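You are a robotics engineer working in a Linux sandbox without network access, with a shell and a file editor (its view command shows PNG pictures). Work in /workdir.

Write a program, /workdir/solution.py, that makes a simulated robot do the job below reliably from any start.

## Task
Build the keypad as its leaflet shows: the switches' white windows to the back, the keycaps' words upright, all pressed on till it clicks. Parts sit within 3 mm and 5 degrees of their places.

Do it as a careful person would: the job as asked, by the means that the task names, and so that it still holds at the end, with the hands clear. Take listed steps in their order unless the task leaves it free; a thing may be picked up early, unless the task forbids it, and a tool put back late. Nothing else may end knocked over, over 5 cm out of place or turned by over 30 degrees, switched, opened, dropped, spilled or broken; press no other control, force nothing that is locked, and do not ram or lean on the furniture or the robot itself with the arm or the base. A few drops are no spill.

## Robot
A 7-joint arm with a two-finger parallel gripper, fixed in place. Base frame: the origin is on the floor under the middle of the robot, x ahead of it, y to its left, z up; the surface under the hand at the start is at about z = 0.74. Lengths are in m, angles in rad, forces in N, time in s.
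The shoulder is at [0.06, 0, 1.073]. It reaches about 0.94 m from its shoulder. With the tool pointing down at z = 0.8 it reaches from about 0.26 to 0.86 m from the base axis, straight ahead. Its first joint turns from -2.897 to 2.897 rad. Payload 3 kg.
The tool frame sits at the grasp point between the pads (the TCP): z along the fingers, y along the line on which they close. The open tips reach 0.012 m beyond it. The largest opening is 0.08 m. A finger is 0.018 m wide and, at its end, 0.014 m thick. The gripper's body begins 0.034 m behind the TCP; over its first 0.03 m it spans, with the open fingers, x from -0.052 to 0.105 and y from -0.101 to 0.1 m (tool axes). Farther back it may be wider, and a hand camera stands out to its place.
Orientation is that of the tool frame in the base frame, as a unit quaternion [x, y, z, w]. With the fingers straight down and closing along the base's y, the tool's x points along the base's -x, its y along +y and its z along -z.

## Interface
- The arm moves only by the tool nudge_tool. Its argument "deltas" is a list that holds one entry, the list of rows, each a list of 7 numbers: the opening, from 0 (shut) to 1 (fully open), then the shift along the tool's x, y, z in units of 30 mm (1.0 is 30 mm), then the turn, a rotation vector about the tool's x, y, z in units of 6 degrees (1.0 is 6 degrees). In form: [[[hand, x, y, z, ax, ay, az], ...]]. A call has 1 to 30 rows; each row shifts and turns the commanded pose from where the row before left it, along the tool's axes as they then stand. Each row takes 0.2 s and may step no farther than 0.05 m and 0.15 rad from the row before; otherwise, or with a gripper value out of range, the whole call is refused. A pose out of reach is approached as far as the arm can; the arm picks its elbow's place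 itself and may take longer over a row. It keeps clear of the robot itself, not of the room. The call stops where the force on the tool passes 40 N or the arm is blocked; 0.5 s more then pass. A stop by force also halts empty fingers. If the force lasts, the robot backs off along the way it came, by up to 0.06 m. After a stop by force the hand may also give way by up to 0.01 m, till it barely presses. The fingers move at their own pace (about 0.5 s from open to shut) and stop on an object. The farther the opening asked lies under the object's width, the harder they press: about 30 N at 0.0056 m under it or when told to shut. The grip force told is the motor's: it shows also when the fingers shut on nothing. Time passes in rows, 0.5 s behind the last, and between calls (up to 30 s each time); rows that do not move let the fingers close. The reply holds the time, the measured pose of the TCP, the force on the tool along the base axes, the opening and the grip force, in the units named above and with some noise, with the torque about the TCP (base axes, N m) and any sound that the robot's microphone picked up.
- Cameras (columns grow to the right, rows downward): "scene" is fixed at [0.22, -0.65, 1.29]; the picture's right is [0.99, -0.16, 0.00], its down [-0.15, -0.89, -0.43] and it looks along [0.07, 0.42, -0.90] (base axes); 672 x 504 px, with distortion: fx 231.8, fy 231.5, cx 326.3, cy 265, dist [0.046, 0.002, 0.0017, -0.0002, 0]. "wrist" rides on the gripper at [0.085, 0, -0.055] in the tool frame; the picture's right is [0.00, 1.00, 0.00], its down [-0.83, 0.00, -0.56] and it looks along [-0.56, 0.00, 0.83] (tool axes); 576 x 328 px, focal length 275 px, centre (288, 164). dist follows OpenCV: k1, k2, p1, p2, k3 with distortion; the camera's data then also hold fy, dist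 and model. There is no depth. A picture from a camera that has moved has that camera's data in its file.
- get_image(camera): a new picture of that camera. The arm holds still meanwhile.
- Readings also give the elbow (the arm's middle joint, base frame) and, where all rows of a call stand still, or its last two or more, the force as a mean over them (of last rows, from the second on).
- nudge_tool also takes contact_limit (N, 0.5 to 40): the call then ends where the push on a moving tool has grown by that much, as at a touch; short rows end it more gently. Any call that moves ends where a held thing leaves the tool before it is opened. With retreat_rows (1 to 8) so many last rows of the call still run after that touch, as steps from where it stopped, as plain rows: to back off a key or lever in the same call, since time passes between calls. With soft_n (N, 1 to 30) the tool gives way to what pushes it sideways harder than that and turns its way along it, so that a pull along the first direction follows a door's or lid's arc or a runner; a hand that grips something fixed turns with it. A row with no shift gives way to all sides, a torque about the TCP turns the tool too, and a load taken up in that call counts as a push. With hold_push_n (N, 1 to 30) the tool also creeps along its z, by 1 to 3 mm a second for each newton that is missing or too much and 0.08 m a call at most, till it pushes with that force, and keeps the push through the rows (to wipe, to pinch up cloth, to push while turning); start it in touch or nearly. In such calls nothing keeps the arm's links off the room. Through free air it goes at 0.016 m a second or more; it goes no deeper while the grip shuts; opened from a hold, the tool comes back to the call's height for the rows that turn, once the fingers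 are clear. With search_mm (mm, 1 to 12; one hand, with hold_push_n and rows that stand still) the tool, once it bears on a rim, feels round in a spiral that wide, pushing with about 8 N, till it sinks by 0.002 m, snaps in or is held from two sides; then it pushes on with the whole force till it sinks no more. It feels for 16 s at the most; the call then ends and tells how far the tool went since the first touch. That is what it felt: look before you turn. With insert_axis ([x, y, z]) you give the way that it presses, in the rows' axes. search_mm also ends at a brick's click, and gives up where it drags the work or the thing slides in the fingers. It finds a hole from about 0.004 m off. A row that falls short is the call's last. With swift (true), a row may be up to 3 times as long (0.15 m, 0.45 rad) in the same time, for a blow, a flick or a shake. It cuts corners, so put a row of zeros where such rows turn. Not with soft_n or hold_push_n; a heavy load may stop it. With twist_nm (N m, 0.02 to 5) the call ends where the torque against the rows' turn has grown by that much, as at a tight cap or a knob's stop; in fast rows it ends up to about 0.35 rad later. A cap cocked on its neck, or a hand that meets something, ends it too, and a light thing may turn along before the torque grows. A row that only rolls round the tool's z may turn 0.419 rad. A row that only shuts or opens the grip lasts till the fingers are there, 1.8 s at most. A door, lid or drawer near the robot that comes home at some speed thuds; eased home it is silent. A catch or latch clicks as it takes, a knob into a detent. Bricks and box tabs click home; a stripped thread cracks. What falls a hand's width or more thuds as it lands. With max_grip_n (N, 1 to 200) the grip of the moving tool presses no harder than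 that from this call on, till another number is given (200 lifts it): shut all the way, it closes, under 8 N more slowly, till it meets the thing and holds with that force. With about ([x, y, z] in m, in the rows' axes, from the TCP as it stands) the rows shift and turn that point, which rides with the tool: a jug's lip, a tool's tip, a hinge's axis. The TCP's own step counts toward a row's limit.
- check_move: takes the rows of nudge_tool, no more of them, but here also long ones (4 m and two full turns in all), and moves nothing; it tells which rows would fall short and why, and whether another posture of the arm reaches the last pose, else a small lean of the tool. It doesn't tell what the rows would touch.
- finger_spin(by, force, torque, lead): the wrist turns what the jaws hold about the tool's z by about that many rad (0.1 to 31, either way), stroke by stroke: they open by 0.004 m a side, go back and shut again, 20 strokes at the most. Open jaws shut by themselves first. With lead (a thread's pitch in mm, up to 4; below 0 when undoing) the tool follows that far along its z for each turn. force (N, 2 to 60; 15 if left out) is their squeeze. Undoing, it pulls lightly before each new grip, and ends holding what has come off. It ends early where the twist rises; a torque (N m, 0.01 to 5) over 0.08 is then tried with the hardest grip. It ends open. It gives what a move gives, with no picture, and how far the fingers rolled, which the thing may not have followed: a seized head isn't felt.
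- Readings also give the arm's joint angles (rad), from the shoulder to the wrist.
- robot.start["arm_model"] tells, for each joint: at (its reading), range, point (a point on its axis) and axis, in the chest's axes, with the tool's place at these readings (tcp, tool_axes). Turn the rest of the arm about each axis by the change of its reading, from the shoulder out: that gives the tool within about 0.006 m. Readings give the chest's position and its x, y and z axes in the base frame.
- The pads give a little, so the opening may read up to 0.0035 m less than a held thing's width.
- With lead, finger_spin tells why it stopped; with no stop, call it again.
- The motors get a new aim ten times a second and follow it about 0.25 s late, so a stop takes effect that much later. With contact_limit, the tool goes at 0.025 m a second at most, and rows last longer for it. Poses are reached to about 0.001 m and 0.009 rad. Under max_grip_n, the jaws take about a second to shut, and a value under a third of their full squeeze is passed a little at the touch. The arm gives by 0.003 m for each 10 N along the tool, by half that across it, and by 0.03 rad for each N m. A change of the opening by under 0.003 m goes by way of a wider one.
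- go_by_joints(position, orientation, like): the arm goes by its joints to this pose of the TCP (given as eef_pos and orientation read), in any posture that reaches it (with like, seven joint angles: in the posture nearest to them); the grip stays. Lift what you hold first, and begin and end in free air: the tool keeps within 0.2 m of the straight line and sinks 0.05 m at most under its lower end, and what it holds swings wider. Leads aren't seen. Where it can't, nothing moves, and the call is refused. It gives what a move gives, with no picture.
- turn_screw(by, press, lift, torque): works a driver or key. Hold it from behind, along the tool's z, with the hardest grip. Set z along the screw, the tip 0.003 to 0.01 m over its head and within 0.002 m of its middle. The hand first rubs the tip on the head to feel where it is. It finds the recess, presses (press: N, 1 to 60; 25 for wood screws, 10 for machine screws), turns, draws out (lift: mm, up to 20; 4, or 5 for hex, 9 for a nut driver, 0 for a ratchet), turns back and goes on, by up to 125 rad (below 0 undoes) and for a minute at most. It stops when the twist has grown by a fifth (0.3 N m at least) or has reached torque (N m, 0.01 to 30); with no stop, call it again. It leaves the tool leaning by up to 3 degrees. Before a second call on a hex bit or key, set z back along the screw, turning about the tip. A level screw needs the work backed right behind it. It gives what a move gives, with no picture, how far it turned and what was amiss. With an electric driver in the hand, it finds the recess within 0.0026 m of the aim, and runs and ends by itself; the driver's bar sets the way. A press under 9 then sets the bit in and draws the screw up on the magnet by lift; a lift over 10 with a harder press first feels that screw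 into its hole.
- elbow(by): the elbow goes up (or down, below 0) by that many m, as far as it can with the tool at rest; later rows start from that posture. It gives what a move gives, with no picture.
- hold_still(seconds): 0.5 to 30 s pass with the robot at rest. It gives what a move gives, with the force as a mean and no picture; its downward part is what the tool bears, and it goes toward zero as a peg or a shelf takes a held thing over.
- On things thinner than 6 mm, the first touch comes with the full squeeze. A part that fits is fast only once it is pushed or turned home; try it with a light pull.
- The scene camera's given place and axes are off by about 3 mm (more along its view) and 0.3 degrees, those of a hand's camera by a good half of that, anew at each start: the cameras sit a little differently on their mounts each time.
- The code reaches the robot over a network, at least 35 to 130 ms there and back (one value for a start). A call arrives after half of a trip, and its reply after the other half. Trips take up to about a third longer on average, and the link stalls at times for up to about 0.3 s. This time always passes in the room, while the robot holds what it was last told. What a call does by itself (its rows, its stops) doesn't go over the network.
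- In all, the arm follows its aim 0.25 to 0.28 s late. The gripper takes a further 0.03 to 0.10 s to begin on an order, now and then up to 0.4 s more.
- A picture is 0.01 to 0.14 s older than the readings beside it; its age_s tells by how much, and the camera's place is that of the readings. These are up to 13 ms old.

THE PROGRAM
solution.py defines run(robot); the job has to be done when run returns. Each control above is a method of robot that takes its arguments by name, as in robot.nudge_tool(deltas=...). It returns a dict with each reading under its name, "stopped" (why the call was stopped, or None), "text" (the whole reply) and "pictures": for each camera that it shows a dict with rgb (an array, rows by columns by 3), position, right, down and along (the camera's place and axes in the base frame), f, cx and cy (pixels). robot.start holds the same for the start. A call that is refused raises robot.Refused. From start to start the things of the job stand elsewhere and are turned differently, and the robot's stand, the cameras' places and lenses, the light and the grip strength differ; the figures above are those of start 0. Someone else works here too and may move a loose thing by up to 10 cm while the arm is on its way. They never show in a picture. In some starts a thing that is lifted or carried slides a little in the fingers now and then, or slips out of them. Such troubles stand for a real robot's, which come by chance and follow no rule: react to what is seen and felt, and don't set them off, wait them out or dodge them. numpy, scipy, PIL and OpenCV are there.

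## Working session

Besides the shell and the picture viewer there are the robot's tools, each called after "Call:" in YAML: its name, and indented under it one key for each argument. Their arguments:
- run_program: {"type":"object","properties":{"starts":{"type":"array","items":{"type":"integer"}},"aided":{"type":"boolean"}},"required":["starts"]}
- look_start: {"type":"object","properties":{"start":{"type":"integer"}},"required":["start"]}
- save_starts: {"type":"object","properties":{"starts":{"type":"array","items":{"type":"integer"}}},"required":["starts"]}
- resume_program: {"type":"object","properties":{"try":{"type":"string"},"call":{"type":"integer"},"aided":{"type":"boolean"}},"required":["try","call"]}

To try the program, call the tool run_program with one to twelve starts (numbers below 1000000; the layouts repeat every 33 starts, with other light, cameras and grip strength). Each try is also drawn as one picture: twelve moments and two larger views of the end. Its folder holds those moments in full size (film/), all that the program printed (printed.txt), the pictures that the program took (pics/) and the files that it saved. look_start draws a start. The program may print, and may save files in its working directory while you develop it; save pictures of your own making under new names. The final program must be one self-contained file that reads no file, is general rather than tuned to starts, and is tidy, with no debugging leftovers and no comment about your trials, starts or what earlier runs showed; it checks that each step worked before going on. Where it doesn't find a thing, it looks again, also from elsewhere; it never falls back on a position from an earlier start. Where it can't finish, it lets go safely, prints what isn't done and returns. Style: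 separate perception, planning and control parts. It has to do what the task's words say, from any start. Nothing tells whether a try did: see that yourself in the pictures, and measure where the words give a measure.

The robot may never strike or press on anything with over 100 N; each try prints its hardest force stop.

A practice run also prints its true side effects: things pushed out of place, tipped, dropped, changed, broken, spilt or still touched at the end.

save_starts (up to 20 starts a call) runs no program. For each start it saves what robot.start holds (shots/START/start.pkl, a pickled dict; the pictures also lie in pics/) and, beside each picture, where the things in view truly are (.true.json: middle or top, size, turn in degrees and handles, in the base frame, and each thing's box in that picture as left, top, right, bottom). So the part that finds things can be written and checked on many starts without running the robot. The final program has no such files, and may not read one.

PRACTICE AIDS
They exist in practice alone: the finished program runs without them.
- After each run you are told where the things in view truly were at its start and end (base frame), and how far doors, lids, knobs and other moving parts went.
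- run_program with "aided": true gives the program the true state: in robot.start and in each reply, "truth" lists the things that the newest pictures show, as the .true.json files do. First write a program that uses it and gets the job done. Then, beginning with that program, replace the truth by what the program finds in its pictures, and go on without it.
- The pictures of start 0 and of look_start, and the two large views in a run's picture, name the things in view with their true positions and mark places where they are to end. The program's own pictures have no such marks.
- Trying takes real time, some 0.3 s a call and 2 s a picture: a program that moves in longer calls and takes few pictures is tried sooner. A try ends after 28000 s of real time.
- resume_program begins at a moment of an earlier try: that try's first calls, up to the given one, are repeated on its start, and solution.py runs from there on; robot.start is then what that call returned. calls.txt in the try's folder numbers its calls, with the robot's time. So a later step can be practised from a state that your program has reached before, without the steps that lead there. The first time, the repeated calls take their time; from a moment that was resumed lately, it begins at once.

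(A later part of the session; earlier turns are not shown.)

```bash
cd /workdir; ls; ls src dev; wc -l src/*; cat src/00_head.py src/10_geom.py src/20_product.py
```

```text
bak
dev
pics
runs
shots
solution.py
src
start0
dev:
__pycache__
build.sh
calls.py
core.py
crops.py
data.py
ed.py
eng.py
gather.py
lg.sh
lib0.py
m.py
meas2.py
meas3.py
meas4.py
meas5.py
meas_base.py
ortho.py
replan.py
rv.py
t.py
t1.py
t1.sh
t2.py
t3.py
t4.py
t5.py
t6.py
trace.py
v.py
xp.py
xp2.py

src:
00_head.py
10_geom.py
20_product.py
30_see.py
31_find.py
32_parts.py
40_kin.py
41_plan.py
42_place.py
50_arm.py
55_scout.py
60_job.py
   20 src/00_head.py
  173 src/10_geom.py
  163 src/20_product.py
  192 src/30_see.py
   26 src/31_find.py
  236 src/32_parts.py
   93 src/40_kin.py
  223 src/41_plan.py
   43 src/42_place.py
  114 src/50_arm.py
  149 src/55_scout.py
  233 src/60_job.py
 1665 total
"""Assembles the keypad of the leaflet: board, plate, seven switches, seven keycaps, two knobs.

The file has five parts: geometry, the product, perception, planning and control; the job at
its end ties them together. Lengths are in m and angles in rad unless a name says otherwise.
A pose is a 4 x 4 matrix. In the keypad's frame x points right, y to the back and z up.
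"""
import itertools
from dataclasses import dataclass
from functools import cache, cached_property, reduce

import cv2
import numpy as np
from scipy import ndimage
from scipy.spatial.transform import Rotation

MM = 1e-3
DEG = np.pi / 180
X, Y, Z = np.eye(3)


# ======================================================================================
# Geometry
# ======================================================================================

def pose_of(position=(0, 0, 0), axes=None):
    pose = np.eye(4)
    pose[:3, 3] = position
    if axes is not None:
        pose[:3, :3] = axes
    return pose


def turn(vector):
    """The rotation matrix of a rotation vector."""
    return cv2.Rodrigues(np.asarray(vector, float))[0]


def turn_vector(axes):
    return Rotation.from_matrix(axes[:3, :3]).as_rotvec()


def turn_between(direction, other):
    """The shortest rotation vector that takes one unit vector to another."""
    axis = np.cross(direction, other)
    return unit(axis) * np.arctan2(np.linalg.norm(axis), direction @ other)


def turned(vector, about=(0, 0, 0)):
    """The pose that turns things about a point."""
    return pose_of(about - turn(vector) @ about, turn(vector))


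def inverse(pose):
    return pose_of(-pose[:3, :3].T @ pose[:3, 3], pose[:3, :3].T)


def apply(pose, points):
    return np.asarray(points) @ pose[:3, :3].T + pose[:3, 3]


def shifted(pose, offset):
    return pose_of(pose[:3, 3] + offset, pose[:3, :3])


def stepped(pose, step):
    """The pose after a shift step[:3] and a turn step[3:] in its own axes."""
    return pose @ pose_of(step[:3], turn(step[3:]))


def step_between(pose, other):
    change = inverse(pose) @ other
    return np.r_[change[:3, 3], turn_vector(change)]


def unit(vector):
    return vector / (np.linalg.norm(vector, axis=-1, keepdims=True) + 1e-12)


def ramp(values, zero, one):
    """Goes from 0 to 1 as the values go from one level to another."""
    return np.clip((values - zero) / (one - zero), 0, 1)


def heading(vector):
    return np.arctan2(vector[1], vector[0])


def wrapped(angle):
    return (angle + np.pi) % (2 * np.pi) - np.pi


def tilt_of(pose):
    return np.arccos(np.clip(pose[2, 2], -1, 1))


def levelled(pose):
    return pose_of(pose[:3, 3], turn(turn_between(pose[:3, 2], Z)) @ pose[:3, :3])


def square(width, depth=None, at=(0, 0)):
    corners = np.array([(1, 1), (-1, 1), (-1, -1), (1, -1)]) * (width, depth or width) / 2
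    return corners + at


def circle(diameter, at=(0, 0), count=16):
    angles = np.arange(count) * 2 * np.pi / count
    return np.c_[np.cos(angles), np.sin(angles)] * diameter / 2 + at


def rounded(width, depth, radius):
    arc = np.linspace(0, np.pi / 2, 5)
    return np.vstack([centre + radius * np.c_[np.cos(arc + k * np.pi / 2), np.sin(arc + k * np.pi / 2)]
                      for k, centre in enumerate(square(width - 2 * radius, depth - 2 * radius))])


class Solid:
    """A convex solid between two level outlines (given in mm, anticlockwise)."""

    def __init__(self, material, outline, bottom, top=None, top_outline=None):
        self.material, self.given = material, (outline, bottom, top, top_outline)
        self.flat = top is None
        top = bottom + 0.02 if self.flat else top
        top_outline = outline if top_outline is None else top_outline
        count = len(outline)
        low = np.c_[outline, np.full(count, bottom)] * MM
        high = np.c_[top_outline, np.full(count, top)] * MM
        self.corners = np.vstack([low, high])
        normals = np.vstack([unit(np.cross(np.roll(low, -1, 0) - low, high - low)), -Z, Z])
        self.planes = np.c_[normals, -(normals * np.vstack([low, low[0], high[0]])).sum(1)]
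        self.edges = []                   # from, to, the two faces, whether it is a mere facet line
        for i in range(count):
            j = (i + 1) % count
            self.edges.append((high[i], high[j], i, count + 1, False))
            if not self.flat:
                self.edges.append((low[i], low[j], i, count, False))
                self.edges.append((low[j], high[j], i, j, count > 6))

    def moved(self, offset):
        shift = offset / MM
        return Solid(self.material, *(None if value is None else value + by
                                      for value, by in zip(self.given, (shift[:2], shift[2], shift[2], shift[:2]))))


class Shape:
    """A thing made of convex solids, with points strung along all their edges."""

    def __init__(self, solids, spacing=1.0):
        self.solids = solids
        self.materials = np.array([solid.material for solid in solids] + ["outside"])
        self.corners = np.vstack([solid.corners for solid in solids])
        self.planes = np.vstack([solid.planes for solid in solids])
        self.first_face = np.cumsum([0] + [len(solid.planes) for solid in solids])[:-1]
        rows = []
        for solid, first in zip(solids, self.first_face):
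            for start, end, face, other, facet in solid.edges:
                count = max(1, int(np.linalg.norm(end - start) / (spacing * MM) + 0.37))
                rows += [(*(start + (end - start) * (k + 0.5) / count), *unit(end - start),
                          first + face, first + other, facet) for k in range(count)]
        rows = np.array(rows)
        self.points, self.tangents = rows[:, :3], rows[:, 3:6]
        self.faces, self.facet = rows[:, 6:8].astype(int), rows[:, 8] > 0

    def cast(self, eye, rays):
        """For rays from one eye or one each: how far they get, and which solid they meet (-1: none)."""
        slope = rays @ self.planes[:, :3].T
        reach = -(eye @ self.planes[:, :3].T + self.planes[:, 3]) / np.where(slope == 0, 1e-12, slope)
        enter = np.maximum.reduceat(np.where(slope < 0, reach, 0), self.first_face, axis=1)
        leave = np.minimum.reduceat(np.where(slope >= 0, reach, np.inf), self.first_face, axis=1)
        depth = np.where(enter < leave, enter, np.inf)
        nearest = depth.min(1)
        return nearest, np.where(np.isfinite(nearest), depth.argmin(1), -1)

    def clearance(self, points):
        """A lower bound on each point's distance from the shape; below 0 inside it."""
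        height = points @ self.planes[:, :3].T + self.planes[:, 3]
        return np.maximum.reduceat(height, self.first_face, axis=1).min(1)

    def patches(self, spacing):
        """The surface in small pieces: their middles, normals times areas, and materials."""
        low, high = self.corners.min(0), self.corners.max(0)
        owner = np.searchsorted(self.first_face, np.arange(len(self.planes)), "right") - 1
        pieces = []
        for axis, side in itertools.product(range(3), (1, -1)):
            counts = np.where(np.arange(3) == axis, 1, np.ceil((high - low) / spacing)).astype(int)
            cell, way = (high - low) / counts, np.eye(3)[axis] * side
            eyes = low + (np.indices(counts).reshape(3, -1).T + 0.5) * cell - way
            depth, solid = self.cast(eyes, way[None])
            points, solid = (eyes + np.nan_to_num(depth, posinf=0)[:, None] * way)[solid >= 0], solid[solid >= 0]
            height = np.where(owner == solid[:, None], points @ self.planes[:, :3].T + self.planes[:, 3], -1)
            normals = self.planes[height.argmax(1), :3]
            areas = np.abs(normals @ way) * cell.prod() / cell[axis]
            pieces.append((points, normals * areas[:, None], self.materials[solid]))
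        return [np.concatenate(column) for column in zip(*pieces)]

# ======================================================================================
# The product and the hand
# ======================================================================================

STUDS = [(-69, -19), (-69, 19), (69, -23), (69, 23)]
SHAFTS = [(46, 16), (46, -16)]
# A finger does not fit between the two rows. So the keys go on in zigzag from the left, each held
# by its right half, where the other row is still empty.
KEYS = {"red": (-54, -16), "white": (-43, 16), "green": (-32, -16), "purple": (-21, 16),
        "yellow": (-10, -16), "orange": (1, 16), "blue": (12, -16)}

BENCH = 0.74
BASE_HEIGHT, TRAY_HEIGHT, RAIL_HEIGHT, CLUTTER_HEIGHT = 12 * MM, 6 * MM, 12 * MM, 26 * MM
BASE = Shape([Solid("base", rounded(162.5, 70.3, 5.7), 0), Solid("stripe", square(136, 4.1, (0, -33.1)), 0.2)]
             + [Solid("brass", circle(7, at, 12), 0, 8) for at in STUDS]
             + [Solid("stud", circle(4, at, 12), 8, 15.6) for at in STUDS]
             + [Solid("stud", circle(4, at, 12), 15.6, 19.5, circle(1.9, at, 12)) for at in STUDS], 1.5)
BOARD = Shape([Solid("green", square(150, 58), -1.6, 0), Solid("sockets", square(80, 40, (-21, 0)), -5, -1.6)]
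              + [Solid("bare", circle(4.4, at, 12), 0) for at in STUDS]
              + [Solid("bare", circle(4.8, at, 12), 0) for at in KEYS.values()]
              + [Solid("gold", circle(2.2, np.add(at, pad), 8), 0)
                 for at in KEYS.values() for pad in ((-3.8, 3.8), (2.5, 5.0))]
              + [Solid("encoder", square(12, at=at), 0, 5.5) for at in SHAFTS]
              + [Solid("shaft", circle(6, at, 12), 5.5, 19) for at in SHAFTS], 1.5)
PLATE = Shape([Solid("steel", square(150, 58), 0), Solid("feet", square(130, 40), -5, -4)]
              + [Solid("hole", circle(4.4, at, 12), 0.02) for at in STUDS]
              + [Solid("hole", square(14, at=at), 0.02) for at in [*KEYS.values(), *SHAFTS]], 1.5)
SWITCH = Shape([Solid("black", circle(3.8, count=8), -9.25, -5.95),
                Solid("black", square(13.7), -5.95, -0.95),
                Solid("black", square(15.6), -0.95, 1.55),
                Solid("black", square(15.6), 1.55, 5.5, square(12.1)),
                Solid("teal", square(7.2, 6.6), 5.5, 5.7),
                Solid("teal", square(4, 1.3), 5.7, 9.25), Solid("teal", square(1.3, 4), 5.7, 9.25),
                Solid("white", square(8.1, 3.2, (0, 5)), 4.5, 5.65)], 0.8)
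CAP = Shape([Solid("side", square(18), -5.5, -1), Solid("side", square(18), -1, 5.5, square(13.8)),
             Solid("top", square(13.8), 5.5)], 0.8)
KNOB = Shape([Solid("knurl", circle(20.2, count=24), -8, 7),
              Solid("knurl", circle(20.2, count=24), 7, 8, circle(18, count=24)),
              Solid("white", circle(18, count=24), 8)], 0.8)
WORDS = dict(zip(KEYS, ("ERASE", "COPY", "WRITE", "TEST", "CHECK", "HALT", "EJECT")))
DARK_WORDS = ("COPY", "HALT", "CHECK")
WORD_LENGTH, CAP_TOP = 11.3 * MM, 5.5 * MM


class Hold:
    """Two opposite faces of a part by which the pads can take it (given in mm).

    The pads close along the y of its frame. With levels for the fingertips and places along its x,
    the best first, it serves to mount the part; without them, only to move or right it.
    """

    def __init__(self, width, length, low, high, tips=(), places=(0,), yaw=0.0, at=(0, 0), deepest=-np.inf):
        self.frame = pose_of(np.r_[at, 0] * MM, turn(Z * yaw * DEG))
        self.width, self.length, self.deepest = width * MM, length * MM, deepest * MM
        self.tips, self.places = np.array(tips) * MM, np.array(places) * MM
        self.middle = Z * (low + high) / 2 * MM
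        self.face = np.array([(u, 0, z) for u in np.arange(0.5 - length / 2, length / 2)
                              for z in np.arange(low + 0.25, high, 0.5)]) * MM - self.middle


@dataclass(eq=False)
class Kind:
    """A sort of part: how it looks, how it may lie, how it is held and how it goes in."""
    name: str
    shape: Shape
    looks: dict                       # its materials, each with the likeness that it shows and a weight
    holds: list
    radius: float
    folds: int                        # in how many turns about its z its outline is the same
    entry: float                      # how far above its seat it meets the rim, stud or shaft
    rests: dict                       # tilts in degrees at which it may be set down, and their costs
    word: str = ""

    @property
    def small(self):
        return self.radius < 0.02

    @property
    def crown(self):
        """The point on which to press it."""
        return np.array([0 if self.small else 29 * MM, 0, self.shape.corners[:, 2].max() if self.small else 0])


BOARD_KIND = Kind("board", BOARD, {"green": ("green", 1), "encoder": ("not green", 2), "shaft": ("not green", 2)},
                  [Hold(58, 130, -1.6, 0, tips=(-3.2, -2.6, -2), places=(0, -12, 12, -24, 24, -36, 36))]
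                  + [Hold(6, 3, 7, 19, yaw=yaw, at=at, deepest=6.5) for at in SHAFTS for yaw in range(0, 180, 30)],
                  radius=60 * MM, folds=2, entry=11.5 * MM, rests={0: 0})
PLATE_KIND = Kind("plate", PLATE, {"steel": ("steel", 1), "hole": ("not steel", 1)},
                  [Hold(58, 130, -2, 0, tips=(-3.2, -2.6, -2), places=(0, -12, 12, -24, 24, -36, 36))],
                  radius=60 * MM, folds=2, entry=9.5 * MM, rests={0: 0})
SWITCH_KIND = Kind("switch", SWITCH, {"black": ("black", 1), "teal": ("teal", 2), "white": ("window", 2)},
                   [Hold(15.6, 15, -1, 1.5, tips=[-0.2], places=[7]), Hold(15.6, 15, -1, 1.5, yaw=90)],
                   radius=10 * MM, folds=4, entry=5 * MM, rests={0: 0, 33.5: 2, 78: 5, 90: 5.5, 118: 7})
CAP_KINDS = {colour: Kind(colour + " keycap", CAP, {"side": (colour, 1), "top": (colour, 1)},
                          [Hold(18, 18, -5.5, -1, tips=(-4, -3.4, -2.8), places=[8.3]), Hold(18, 18, -5.5, -1, yaw=90)],
                          radius=10 * MM, folds=4, entry=2.5 * MM, rests={0: 0, 12: 1, 24: 2, 90: 5, 108: 6}, word=word)
             for colour, word in WORDS.items()}
KNOB_KIND = Kind("knob", KNOB, {"white": ("white", 1), "knurl": ("knurl", 0.5)},
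                 [Hold(20.2, 3, -8, 7, tips=(3, 4), yaw=yaw) for yaw in range(0, 180, 30)],
                 radius=11 * MM, folds=24, entry=9.3 * MM, rests={0: 0, 12: 1, 24: 2, 90: 5})


class Step:
    """A part and its seat in the keypad's frame (given in mm)."""

    def __init__(self, name, kind, at, height, yaw=0.0):
        self.name, self.kind = name, kind
        self.seat = pose_of(np.r_[at, height] * MM, turn(Z * yaw * DEG))


STEPS = ([Step("board", BOARD_KIND, (0, 0), 9.6), Step("plate", PLATE_KIND, (0, 0), 14.3)]
         + [Step(f"switch for the {colour} key", SWITCH_KIND, at, 15.25) for colour, at in KEYS.items()]
         + [Step(f"{colour} keycap", CAP_KINDS[colour], at, 27.15) for colour, at in KEYS.items()]
         + [Step("front knob", KNOB_KIND, SHAFTS[1], 27), Step("back knob", KNOB_KIND, SHAFTS[0], 27, yaw=90)])


SEAT_PLAY = 1.9 * MM


@cache
def keypad_shape(count):
    """The keypad after so many steps."""
    return Shape(BASE.solids + [solid.moved(step.seat[:3, 3]) for step in STEPS[:count] for solid in step.kind.shape.solids
                                if count < 2 or solid.material not in ("bare", "gold", "sockets", "feet")], 1.2)


LEAFLET = Shape([Solid("paper", square(420, 200, (0, 100)), 0, 265, square(420, 7, (0, 196.5)))], 6)
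LEAFLET_SLOPE = 265 / 193

CAMERA_AXIS = unit(np.array([-0.5624, 0, 0.8269]))
GIVEN_MOUNT = pose_of((0.085, 0, -0.055), np.array([Y, np.cross(CAMERA_AXIS, Y), CAMERA_AXIS]).T)
FULL_OPENING = 0.08


def finger_shape(opening):
    gap = opening / MM / 2
    return Shape([solid for side in (1, -1) for solid in (
        Solid("finger", square(18, 16, (0, side * (gap + 8))), -8, 9.5, square(18, 14.5, (0, side * (gap + 7.25)))),
        Solid("finger", square(21, 16, (0, side * (gap + 19))), -40, -7, square(18, 9, (0, side * (gap + 12)))))], 4)


def box_points(xs, ys, zs, spacing):
    """Points through a box that is given by its bounds in mm."""
    ranges = [np.linspace(low, high, int((high - low) / spacing) + 2) for low, high in (xs, ys, zs)]
    return np.stack(np.meshgrid(*ranges), -1).reshape(-1, 3) * MM


TIP, PAD_WIDTH, FINGER_THICKNESS = 12.3 * MM, 18 * MM, 14.3 * MM
HAND_POINTS = np.vstack([box_points((-50, 37), (-103, 103), (-32.1, -32), 12), box_points((-52, 40), (-103, 103), (-90, -50), 50),
                         box_points((62, 77), (-27, 27), (-34.1, -34), 12), box_points((92, 107), (-27, 27), (-53.1, -53), 12),
                         box_points((-65, 110), (-65, 65), (-130, -85), 70), box_points((-65, 65), (-65, 65), (-280, -180), 130)])


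def hand_points(opening, shut=None):
    """Points of the hand that may touch things as the fingers go from one opening to another."""
    inner, outer = (opening if shut is None else shut) / MM / 2, opening / MM / 2
    finger = np.vstack([box_points((-9, 9), (inner, outer + FINGER_THICKNESS / MM), (TIP / MM, TIP / MM), 3),
                        box_points((-9, 9), (outer, outer + 16), (-8, 5), 9), box_points((-10, 10), (outer + 8, outer + 26), (-22, -22), 11)])
    return np.unique(np.vstack([HAND_POINTS, finger, finger * (1, -1, 1)]), axis=0)


REST_POINTS = np.unique(hand_points(0) * (1, 0, 1), axis=0)
```

```bash
cd /workdir; cat src/30_see.py src/31_find.py src/32_parts.py
```

```text
# ======================================================================================
# Perception
# ======================================================================================

HUES = {"red": (5, 9, 0.3), "orange": (27, 8, 0.4), "yellow": (49, 9, 0.45), "green": (132, 22, 0.2), "teal": (183, 10, 0.3),
        "blue": (220, 9, 0.48), "purple": (268, 22, 0.25)}     # middle and half width in degrees, least strength
BENCH_TINT = np.array([0.82, 1, 1.185])


def likeness(rgb, grey, material):
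    """How much each pixel looks like a material, from 0 to 1."""
    if material.startswith("not "):
        return 1 - likeness(rgb, grey, material[4:])
    glare = ramp(rgb[..., 1], 240, 250)
    rgb = (rgb / grey / np.median(rgb[..., 1] / grey[1])).astype(np.float32)
    hue, _, value = cv2.cvtColor(rgb, cv2.COLOR_RGB2HSV).transpose(2, 0, 1)
    spread = value - np.minimum.reduce(cv2.split(rgb))
    if material in HUES:
        middle, width, palest = HUES[material]
        coloured = (ramp(np.abs((hue - middle + 180) % 360 - 180), 1.5 * width, width)
                    * ramp(spread / (value + 0.06), palest, palest + 0.15) * ramp(value, 0.08, 0.16))
        return cv2.morphologyEx(coloured, cv2.MORPH_CLOSE, cv2.getStructuringElement(cv2.MORPH_ELLIPSE, (11, 11)))
    red, green, blue = np.log(cv2.GaussianBlur(rgb, (0, 0), 0.8) + 0.06).transpose(2, 0, 1)
    coolness = blue - 0.7 * green - 0.3 * red
    plain = ramp(np.abs(red + blue - 2 * green), 0.25, 0.15) * ramp(value, 0.2, 0.35)
    white = plain * ramp(coolness, -0.07, -0.03) * ramp(coolness, 0.16, 0.08) * ramp(value, 0.35, 0.55)
    return {"black": ramp(value + 1.5 * spread + 0.8 * np.maximum(coolness - 0.15, 0), 0.8, 0.5),
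            "bench": ramp(coolness, 0.1, 0.17) * ramp(np.abs(hue - 208), 24, 18) * ramp(coolness * np.sqrt(value), 0.55, 0.45),
            "cream": plain * ramp(coolness, -0.03, -0.07) * ramp(coolness, -0.35, -0.25),
            "window": ramp(spread / (value + 0.06), 0.2, 0.1) * ramp(value, 0.45, 0.7) * ramp(coolness, -0.1, -0.06),
            "white": white, "steel": white * (1 - glare), "knurl": 0.4 + 0.5 * white}[material]


class Camera:
    """The wrist camera's place on the tool, and the colour in which it shows grey."""

    def __init__(self):
        self.mount = GIVEN_MOUNT
        self.grey = np.ones(3)


class View:
    """A wrist picture, with the tool's pose and the fingers' opening at that moment."""

    def __init__(self, picture, opening, camera):
        self.rgb = picture["rgb"].astype(np.float32)
        self.focal = picture["f"]
        self.centre = np.array([picture["cx"], picture["cy"]]) - 0.5
        self.size = np.array(self.rgb.shape[1::-1])
        axes = Rotation.from_matrix(np.array([picture[key] for key in ("right", "down", "along")]).T)
        self.tool = pose_of(picture["position"], axes.as_matrix()) @ inverse(GIVEN_MOUNT)
        self.fingers = finger_shape(opening)
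        self.camera = camera
        self.maps = {}

    @property
    def pose(self):
        return self.tool @ self.camera.mount

    def project(self, points):
        local = apply(inverse(self.pose), points)
        return self.focal * local[..., :2] / np.maximum(local[..., 2:], 1e-3) + self.centre

    def rays(self, pixels):
        return unit(np.c_[(pixels - self.centre) / self.focal, np.ones(len(pixels))]) @ self.pose[:3, :3].T

    def sample(self, pixels, layer=None):
        """The colours, or the values of another layer, at a two-dimensional array of pixels."""
        return cv2.remap(self.rgb if layer is None else layer, pixels.astype(np.float32), None, cv2.INTER_LINEAR,
                         borderMode=cv2.BORDER_REPLICATE)

    def covered(self, things, margin=2):
        """The pixels that shapes at their poses take up."""
        mask = np.zeros(self.rgb.shape[:2], np.uint8)
        for shape, pose in things:
            for solid in shape.solids:
                outline = np.clip(self.project(apply(pose, solid.corners)), -2e4, 2e4)
                cv2.fillConvexPoly(mask, cv2.convexHull(np.rint(outline).astype(np.int32)), 1)
        return cv2.dilate(mask, np.ones((2 * margin + 1,) * 2)) > 0

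    @cached_property
    def clear(self):
        """The pixels that show the room rather than the fingers or the picture's rim."""
        mask = ~self.covered([(self.fingers, self.tool)], 4)
        mask[[0, -1]] = mask[:, [0, -1]] = False
        return mask

    def likeness(self, material):
        if material not in self.maps:
            self.maps[material] = likeness(self.rgb, self.camera.grey, material).astype(np.float32)
        return self.maps[material]

    def inside(self, pixels, margin=4):
        return ((pixels > margin) & (pixels < self.size - 1 - margin)).all(-1)

    def depth_of(self, shape, pose, pixels):
        """How far the pixels' rays get before they meet a shape, and which of its solids they meet."""
        return shape.cast(apply(inverse(pose), self.pose[:3, 3]), self.rays(pixels) @ pose[:3, :3])


@dataclass
class Edges:
    """Points on the edges of a shape as one view should show them."""
    index: np.ndarray
    pixels: np.ndarray
    normals: np.ndarray
    materials: np.ndarray             # behind and ahead of each point, along its normal


def expected_edges(shape, pose, view, hiding=()):
    eye = apply(inverse(pose), view.pose[:3, 3])
    facing = (shape.planes[:, :3] @ eye + shape.planes[:, 3] > 0)[shape.faces]
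    index = np.flatnonzero(np.where(shape.facet, facing[:, 0] != facing[:, 1], facing.any(1)))
    pixels = view.project(apply(pose, shape.points[index]))
    index, pixels = index[view.inside(pixels)], pixels[view.inside(pixels)]
    ahead = view.project(apply(pose, shape.points[index] + shape.tangents[index] * 1e-4))
    normals = unit(ahead - pixels)[:, ::-1] * (1, -1)
    distance = np.linalg.norm(shape.points[index] - eye, axis=1)
    shown = view.depth_of(shape, pose, pixels)[0] > distance - 0.3 * MM
    materials = np.transpose([shape.materials[view.depth_of(shape, pose, pixels + side * normals)[1]]
                              for side in (-0.7, 0.7)])
    shown &= materials[:, 0] != materials[:, 1]
    for other, other_pose in [(view.fingers, view.tool), *hiding]:
        for side in (-2, 2):
            shown &= view.depth_of(other, other_pose, pixels + side * normals)[0] > distance + 2 * MM
    return Edges(index[shown], pixels[shown], normals[shown], materials[shown])


def found_edges(view, edges, reach):
    """For each expected point: how many pixels along its normal an edge lies, and how strong it is."""
    if not len(edges.index):
        return np.zeros(0), np.zeros(0)
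    steps = np.arange(-reach - 1, reach + 1.01, 0.5)
    line = edges.pixels[:, None] + steps[:, None] * edges.normals[:, None]
    along = edges.normals[:, None, ::-1] * (1, -1)
    profile = sum(view.sample(line + side * along) for side in (-0.8, 0, 0.8)) / 3
    slope, steps = profile[:, 2:] - profile[:, :-2], steps[2:-2]
    strength = np.sqrt((slope @ (0.3, 0.55, 0.15)) ** 2 + 0.15 * (slope ** 2).sum(2))
    strength = ndimage.gaussian_filter1d(strength, 0.8, axis=1)
    before, middle, after = strength[:, :-2], strength[:, 1:-1], strength[:, 2:]
    merit = ((middle >= before) & (middle > after)) * np.sqrt(middle) * np.exp(-0.5 * (steps / reach) ** 2)
    best = np.arange(len(merit)), merit.argmax(1)
    fine = (before - after)[best] / ((before - 2 * middle + after)[best] - 1e-9) / 4
    return steps[best[1]] + np.clip(fine, -0.5, 0.5), np.where(merit[best] > 0, middle[best], 0)


@dataclass
class Fit:
    pose: np.ndarray
    score: float = 0.0                # the share of the expected edges that the pictures show


RIGID = np.full(6, 1.0)
LEVEL = np.array([1, 1, 1, 1e-6, 1e-6, 1])
ON_LEVEL = np.array([1, 1, 1e-6, 1e-6, 1e-6, 1])
FIXED = np.full(6, 1e-7)


def fit_shape(shape, pose, views, reaches=(4, 3, 2, 1.5), freedom=RIGID, mount_freedom=FIXED, hiding=()):
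    """Moves a shape (and, if allowed, the camera's mount) till its edges lie on those of the views.

    The freedoms tell how far each may stray along and about its own axes.
    """
    first, camera = pose, views[0].camera
    first_mount, score = camera.mount, 0.0
    stiffness = (0.5 / np.r_[freedom, mount_freedom]) ** 2
    for reach in reaches:
        slopes, offsets, strengths = [], [], []
        for view in views:
            edges = expected_edges(shape, pose, view, hiding)
            offset, strength = found_edges(view, edges, reach)
            relative = inverse(view.pose) @ pose
            points = shape.points[edges.index]
            local = apply(relative, points)
            pull = np.c_[edges.normals, -(edges.normals * local[:, :2]).sum(1) / local[:, 2]]
            pull *= view.focal / local[:, 2:]
            own = pull @ relative[:3, :3]
            slopes.append(np.c_[own, np.cross(points, own), -pull, np.cross(pull, local)])
            offsets.append(offset)
            strengths.append(strength)
        slopes, offsets, strengths = map(np.concatenate, (slopes, offsets, strengths))
        if len(offsets) < 12:
            return Fit(pose)
        strayed = np.r_[step_between(first, pose), step_between(first_mount, camera.mount)]
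        trust, step = np.minimum(strengths / 15, 1), np.zeros(12)
        for spread in reach * np.array([1, 0.6, 0.4, 0.3, 0.2, 0.2]):
            weighted = slopes.T * trust ** 2 / (1 + ((slopes @ step - offsets) / spread) ** 2)
            step = np.linalg.solve(weighted @ slopes + np.diag(stiffness), weighted @ offsets - stiffness * strayed)
        pose, camera.mount = stepped(pose, step[:6]), stepped(camera.mount, step[6:])
        score = np.mean(trust * np.exp(-0.5 * ((slopes @ step - offsets) / 0.6) ** 2))
    return Fit(pose, score)


def onto_level(view, pixels, height):
    """Where the pixels' rays meet a level plane."""
    eye, rays = view.pose[:3, 3], view.rays(pixels)
    return eye + rays * (height - eye[2]) / np.minimum(rays[:, 2:], -0.02)


def find_base(view, shape):
    """The best fit of the keypad's shape among the orange stripes in a view."""
    red, green, blue = view.rgb.transpose(2, 0, 1)
    warmth = (red - blue) / (red + green + blue + 30)
    best = Fit(np.eye(4))
    for level in (0.12, 0.2, 0.3):
        labels, _ = ndimage.label(warmth > level, np.ones((3, 3)))
        for rows, columns in ndimage.value_indices(labels, ignore_value=0).values():
            if len(rows) < 40:
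                continue
            spots = onto_level(view, np.c_[columns, rows], BENCH + BASE_HEIGHT)
            spread, axes = np.linalg.eigh(np.cov(spots[:, :2].T))
            if not 0.03 < np.sqrt(spread[1]) < 0.05 or spread[0] > 0.005 ** 2:
                continue
            for side in (1, -1):
                pose = pose_of(spots.mean(0), turn(Z * heading(side * axes[:, 1]))) @ pose_of((0, 33 * MM, 0))
                best = max(best, fit_shape(shape, pose, [view], (6, 4, 3, 2), ON_LEVEL), key=lambda fit: fit.score)
    return best


def level_grid(frame, xs, ys, cell):
    """Points in rows and columns on the plane of a frame."""
    return apply(frame, np.stack(np.meshgrid(np.arange(*xs, cell), np.arange(*ys, cell), [0]), -1)[:, :, 0])


def from_above(views, grid, material):
    """For each view: how much a grid's points look like a material, and whether it shows them."""
    return np.array([(view.sample(view.project(grid), view.likeness(material)),
                      view.sample(view.project(grid), np.float32(view.clear))) for view in views]).swapaxes(0, 1)


def find_leaflet(views, frame):
    """The pose of the leaflet's foot: where, behind the keypad, the bench stops showing."""
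    foot = np.ones((24, 240), np.float32)
    foot[8:, 15:-15], foot[14:, :15], foot[14:, -15:] = -1, 0, 0
    best = (-np.inf, None)
    for yaw in np.arange(-6, 6.1, 1.5) * DEG:
        trial = frame @ turned(Z * yaw)
        grid = level_grid(trial, (-0.36, 0.36), (0.13, 0.4), 2 * MM)
        bench, shown = from_above(views, grid, "bench")
        _, match, _, (column, row) = cv2.minMaxLoc(cv2.matchTemplate((bench * shown).max(0) - 0.25, foot, cv2.TM_CCORR))
        best = max(best, (match, pose_of(grid[row + 8, column + 120], trial[:3, :3])), key=lambda pair: pair[0])
    return best[1]


def floor_heights(views, grid, without=()):
    """The heights of bench, trays, plate and other things on a grid; NaN where no view shows it.

    Shapes to do without are replaced by the floor around them.
    """
    levels = {"bench": 0, "cream": TRAY_HEIGHT, "steel": RAIL_HEIGHT + 5 * MM}
    cell = np.linalg.norm(grid[0, 1] - grid[0, 0])
    disc = lambda size: cv2.getStructuringElement(cv2.MORPH_ELLIPSE, (int(size / cell) | 1,) * 2)
    heights, shown, judged = np.full(grid.shape[:2], np.nan), False, False
    for material, level in reversed(levels.items()):
        seen = np.zeros(grid.shape[:2], np.uint8)
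        for view in views:
            pixels = view.project(grid + level * Z)
            free = view.sample(pixels, np.float32(view.clear & ~view.covered(without, 3))) > 0.9
            seen |= free & (view.sample(pixels, view.likeness(material)) > 0.5)
            if not level:
                shown, judged = shown | (view.sample(pixels, np.float32(view.clear)) > 0.9), judged | free
        heights[cv2.morphologyEx(seen, cv2.MORPH_OPEN, disc(5 * MM)) > 0] = level
    other = cv2.morphologyEx(np.uint8(judged & np.isnan(heights)), cv2.MORPH_OPEN, disc(7 * MM))
    if not np.isnan(heights).all():
        heights = heights[tuple(ndimage.distance_transform_edt(np.isnan(heights), return_distances=False, return_indices=True))]
    heights[cv2.dilate(other, disc(5 * MM)) > 0] = CLUTTER_HEIGHT
    return np.where(shown, heights + BENCH, np.nan)


def spots(kind, views, grid, rises, known=()):
    """Where on a grid, raised by one of some heights, the views show a blob like a part's: (strength, place)."""
    width = kind.radius / np.linalg.norm(grid[0, 1] - grid[0, 0])
    sums, counts = np.zeros((2, len(rises), *grid.shape[:2]))
    for view in views:
        shown = (view.clear & ~view.covered(known)).astype(np.float32)
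        layer = np.maximum.reduce([view.likeness(kind.looks[material][0]) for material in kind.looks
                                   if kind.looks[material][0] in (*HUES, "black", "white", "steel")])
        layer = cv2.morphologyEx(layer, cv2.MORPH_OPEN, np.ones((4, 4))) * shown
        for index, rise in enumerate(rises):
            pixels = view.project(grid + rise * Z)
            weight = ramp(cv2.GaussianBlur(view.sample(pixels, shown), (0, 0), width / 2), 0.5, 0.9)
            level = view.sample(pixels, layer)
            sums[index] += weight * (cv2.GaussianBlur(level, (0, 0), width / 2) - cv2.GaussianBlur(level, (0, 0), 1.5 * width))
            counts[index] += weight
    strength = sums / (counts + 0.3)
    best = strength.max(0)
    peaks = np.argwhere((best == ndimage.maximum_filter(best, int(3 * width))) & (best > 0.06))
    return sorted(((best[row, column], grid[row, column] + rises[strength[:, row, column].argmax()] * Z)
                   for row, column in peaks), key=lambda spot: -spot[0])


@cache
def skin(kind):
    """A part's surface by the likeness that it should show: the pieces' middles and weighted normals."""
    points, normals, materials = kind.shape.patches(1.25 * MM if kind.small else 4 * MM)
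    return [(look, points[materials == material], weight * normals[materials == material])
            for material, (look, weight) in kind.looks.items()]


def overlap(kind, poses, views):
    """For each pose of a part: how much of its picture agrees with the views' colours, and how large that is."""
    total, whole = np.zeros(len(poses)), 0
    for view in views:
        relative = inverse(view.pose) @ poses
        eyes = -np.einsum("nji,nj->ni", relative[:, :3, :3], relative[:, :3, 3])
        for look, points, normals in skin(kind):
            local = points @ relative[:, :3, :3].mT + relative[:, None, :3, 3]
            pixels = view.focal * local[..., :2] / local[..., 2:] + view.centre
            areas = np.maximum(eyes @ normals.T - (points * normals).sum(1), 0) / local[..., 2] ** 3
            total += (areas * view.sample(pixels, (2 * view.likeness(look) - 1) * view.clear)).sum(1)
            whole += areas.sum(1)
    return total, whole


def lowest(shape, poses):
    return (poses[..., 2, :3] @ shape.corners.T).min(-1) + poses[..., 2, 3]


def agreement(kind, poses, views):
    """The overlap, less what a pose loses by sinking into the bench."""
    total, whole = overlap(kind, poses, views)
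    return total - whole * ramp(BENCH - lowest(kind.shape, poses), 0.5 * MM, 8 * MM)


@cache
def attitudes(kind):
    """Rotations that cover, in steps of some 15 degrees, the ways in which a part may lie."""
    step, steepest = (15 * DEG, np.pi) if kind.small else (10 * DEG, 25 * DEG)
    return np.array([turn(Z * yaw) @ turn(X * tilt) @ turn(Z * spin)
                     for tilt in np.arange(0, steepest + 1e-6, step)
                     for yaw in np.arange(0, 2 * np.pi, step) if tilt or not yaw
                     for spin in np.arange(0, 2 * np.pi / kind.folds, step)])


def variants(kind, pose):
    """The poses that give a part the same outline."""
    folds = kind.folds if kind.folds <= 4 else 1
    return [pose @ turned(Z * 2 * np.pi * k / folds) for k in range(folds)]


def distinct(kind, poses, scores, count):
    """The best-scoring poses of those that differ clearly from each other."""
    chosen, scores = [], scores.copy()
    while len(chosen) < count and scores.max() > -np.inf:
        chosen.append(poses[scores.argmax()])
        alike = poses[:, :3, 2] @ chosen[-1][:3, 2] > np.cos(14 * DEG)
        spin = np.arctan2(*(poses[:, :3, 0] @ chosen[-1][:3, 1::-1]).T)
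        scores[alike & (np.abs(wrapped(spin * kind.folds)) / kind.folds < 14 * DEG)] = -np.inf
    return np.array(chosen)


def climbed(kind, poses, views, freedom, rounds=10, tries=24):
    """Improves each pose's overlap by random steps that grow ever smaller."""
    random = np.random.default_rng(0)
    for size in np.geomspace(1, 0.2, rounds):
        steps = random.normal(size=(len(poses), tries, 6)) * size * freedom * np.repeat([kind.radius / 12, 6 * DEG], 3)
        steps[:, 0] = 0
        moves = np.tile(np.eye(4), (len(poses), tries, 1, 1))
        moves[..., :3, :3] = Rotation.from_rotvec(steps[..., 3:].reshape(-1, 3)).as_matrix().reshape(-1, tries, 3, 3)
        moves[..., :3, 3] = steps[..., :3]
        trials = poses[:, None] @ moves
        scores = agreement(kind, trials.reshape(-1, 4, 4), views).reshape(-1, tries)
        poses = trials[np.arange(len(poses)), scores.argmax(1)]
    return poses, scores.max(1)


def merit(kind, fit, views):
    """How well a fitted pose explains the views by edges, colours and lettering, and how likely it is."""
    total, whole = overlap(kind, fit.pose[None], views)
    return (fit.score + 0.7 * total[0] / whole[0] + (0.4 * word_match(kind.word, fit.pose, views)[0] if kind.word else 0)
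            - ramp(BENCH - lowest(kind.shape, fit.pose), 0.8 * MM, 8 * MM) - 0.06 * ramp(tilt_of(fit.pose), 0, 6 * DEG))


def locate(kind, views, place, hiding=()):
    """The pose of a part that lies about a place, and its edge score."""
    tumbled = np.array([pose for axes in attitudes(kind) for pose in variants(kind, pose_of(place, axes))[:1 if kind.word else 4]])
    tumbled[:, 2, 3] += np.maximum(BENCH - lowest(kind.shape, tumbled), 0)
    level = tumbled[tumbled[:, 2, 2] > 0.999]
    level[:, 2, 3] -= lowest(kind.shape, level)
    offsets = np.linspace(-0.6, 0.6, 7) * kind.radius
    groups = [(tumbled, RIGID, 22, 5)] + [
        (np.array([shifted(pose, (x, y, BENCH + floor)) for pose in level for x in offsets for y in offsets]), ON_LEVEL, 2, 1)
        for floor in (0, TRAY_HEIGHT, RAIL_HEIGHT)]
    fits = []
    for poses, freedom, many, few in groups:
        poses = distinct(kind, poses, agreement(kind, poses, views), many)
        for pose in distinct(kind, *climbed(kind, poses, views, freedom), few):
            for variant in variants(kind, pose):
                loose = LEVEL if kind.small and freedom is ON_LEVEL else RIGID
                fit = fit_shape(kind.shape, variant, views, (4, 3, 2, 1.5), loose, hiding=hiding)
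                if kind.small and loose is RIGID and tilt_of(fit.pose) < 8 * DEG:
                    fit = fit_shape(kind.shape, levelled(fit.pose), views, (2, 1.5), LEVEL, hiding=hiding)
                fits.append(fit)
    return max(fits, key=lambda fit: merit(kind, fit, views))


LETTER_WIDTHS = {"I": 0.28, "J": 0.56, "L": 0.61, "T": 0.61, "E": 0.67, "P": 0.67, "S": 0.67, "Y": 0.67, "O": 0.78, "W": 0.94}
WORD_CELL = 0.125 * MM


@cache
def lettering(word):
    """A word as it stands on its keycap, seen from above."""
    widths = [LETTER_WIDTHS.get(letter, 0.72) for letter in word]
    size, letters = WORD_LENGTH / WORD_CELL / (sum(widths) - 0.08), []
    for letter, width in zip(word, widths):
        ink = cv2.putText(np.zeros((160, 160), np.uint8), letter, (20, 130), cv2.FONT_HERSHEY_SIMPLEX, 4, 255, 18)
        left, top, across, down = cv2.boundingRect(ink)
        ink = cv2.resize(ink[top:top + down, left:left + across], (int(100 * width) - 10, 70), interpolation=cv2.INTER_AREA)
        letters.append(np.pad(ink, ((15, 15), (5, 5))))
    line = cv2.resize(np.pad(np.hstack(letters), ((0, 0), (10, 10))), None, fx=size / 100, fy=size / 100, interpolation=cv2.INTER_AREA)
    return line.astype(np.float32) * (-1 if word in DARK_WORDS else 1)


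def word_match(word, pose, views):
    """How well a keycap's top shows its word upright, and by how much better than upside down."""
    ink = lettering(word)
    half = (np.array(ink.shape[::-1]) + 8) / 2 * WORD_CELL
    top = level_grid(shifted(pose, CAP_TOP * pose[:3, 2]), (-half[0], half[0]), (-half[1], half[1]), WORD_CELL)[::-1]
    matches, weights = [(0, 0)], [1e-3]
    for view in views:
        pixels, towards = view.project(top), view.pose[:3, 3] - pose[:3, 3]
        if unit(towards) @ pose[:3, 2] > 0.3 and view.sample(pixels, np.float32(view.clear)).min() > 0.5:
            scale = np.linalg.norm([pixels[0, 8] - pixels[0, 0], pixels[8, 0] - pixels[0, 0]], axis=1) / 8
            blurred = cv2.GaussianBlur(ink, (0, 0), sigmaX=0.75 / scale[0], sigmaY=0.75 / scale[1])
            seen = view.sample(pixels).mean(2)
            matches.append([cv2.matchTemplate(image, blurred, cv2.TM_CCOEFF_NORMED).max() for image in (seen, seen[::-1, ::-1].copy())])
            weights.append(scale.prod() ** 2 * 1e4)
    upright, upside_down = np.average(matches, 0, weights)
    return upright, upright - upside_down


def conviction(kind, fit, views):
    """Above 1 where the views leave no doubt of a part and of the way it is turned; below 0 where it is something else."""
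    total, whole = overlap(kind, fit.pose[None], views)
    signs = [(fit.score - 0.25) / 0.2, (total[0] / whole[0] + 0.1) / 0.3]
    if tilt_of(fit.pose) < 10 * DEG:
        own, *others = (merit(kind, Fit(pose, fit_shape(kind.shape, pose, views, (1.5,), FIXED).score), views)
                        for pose in variants(kind, fit.pose))
        signs.append(0.3 + (own - max(others, default=0)) / 0.05)
        if kind.word:
            signs.append((word_match(kind.word, fit.pose, views)[0] - 0.35) / 0.25)
    return min(signs)


def rise_of(step, keypad, count, views):
    """How far above its seat the views show a step's part on the keypad, so many steps on; infinite if it is not there."""
    seat = keypad @ step.seat
    others = [(other.kind.shape, keypad @ other.seat) for other in STEPS[:count] if other is not step and other.kind.small
              and np.linalg.norm((other.seat - step.seat)[:3, 3]) < 0.04 and other.seat[2, 3] >= step.seat[2, 3]]
    fit = fit_shape(step.kind.shape, seat, views, (6, 4, 3, 2, 1.5), np.array([2e-4, 2e-4, 1, 0.02, 0.02, 0.02]), hiding=others)
    total, whole = overlap(step.kind, fit.pose[None], views)
    return fit.pose[2, 3] - seat[2, 3] if fit.score > 0.28 and total[0] / whole[0] > 0.2 else np.inf
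```

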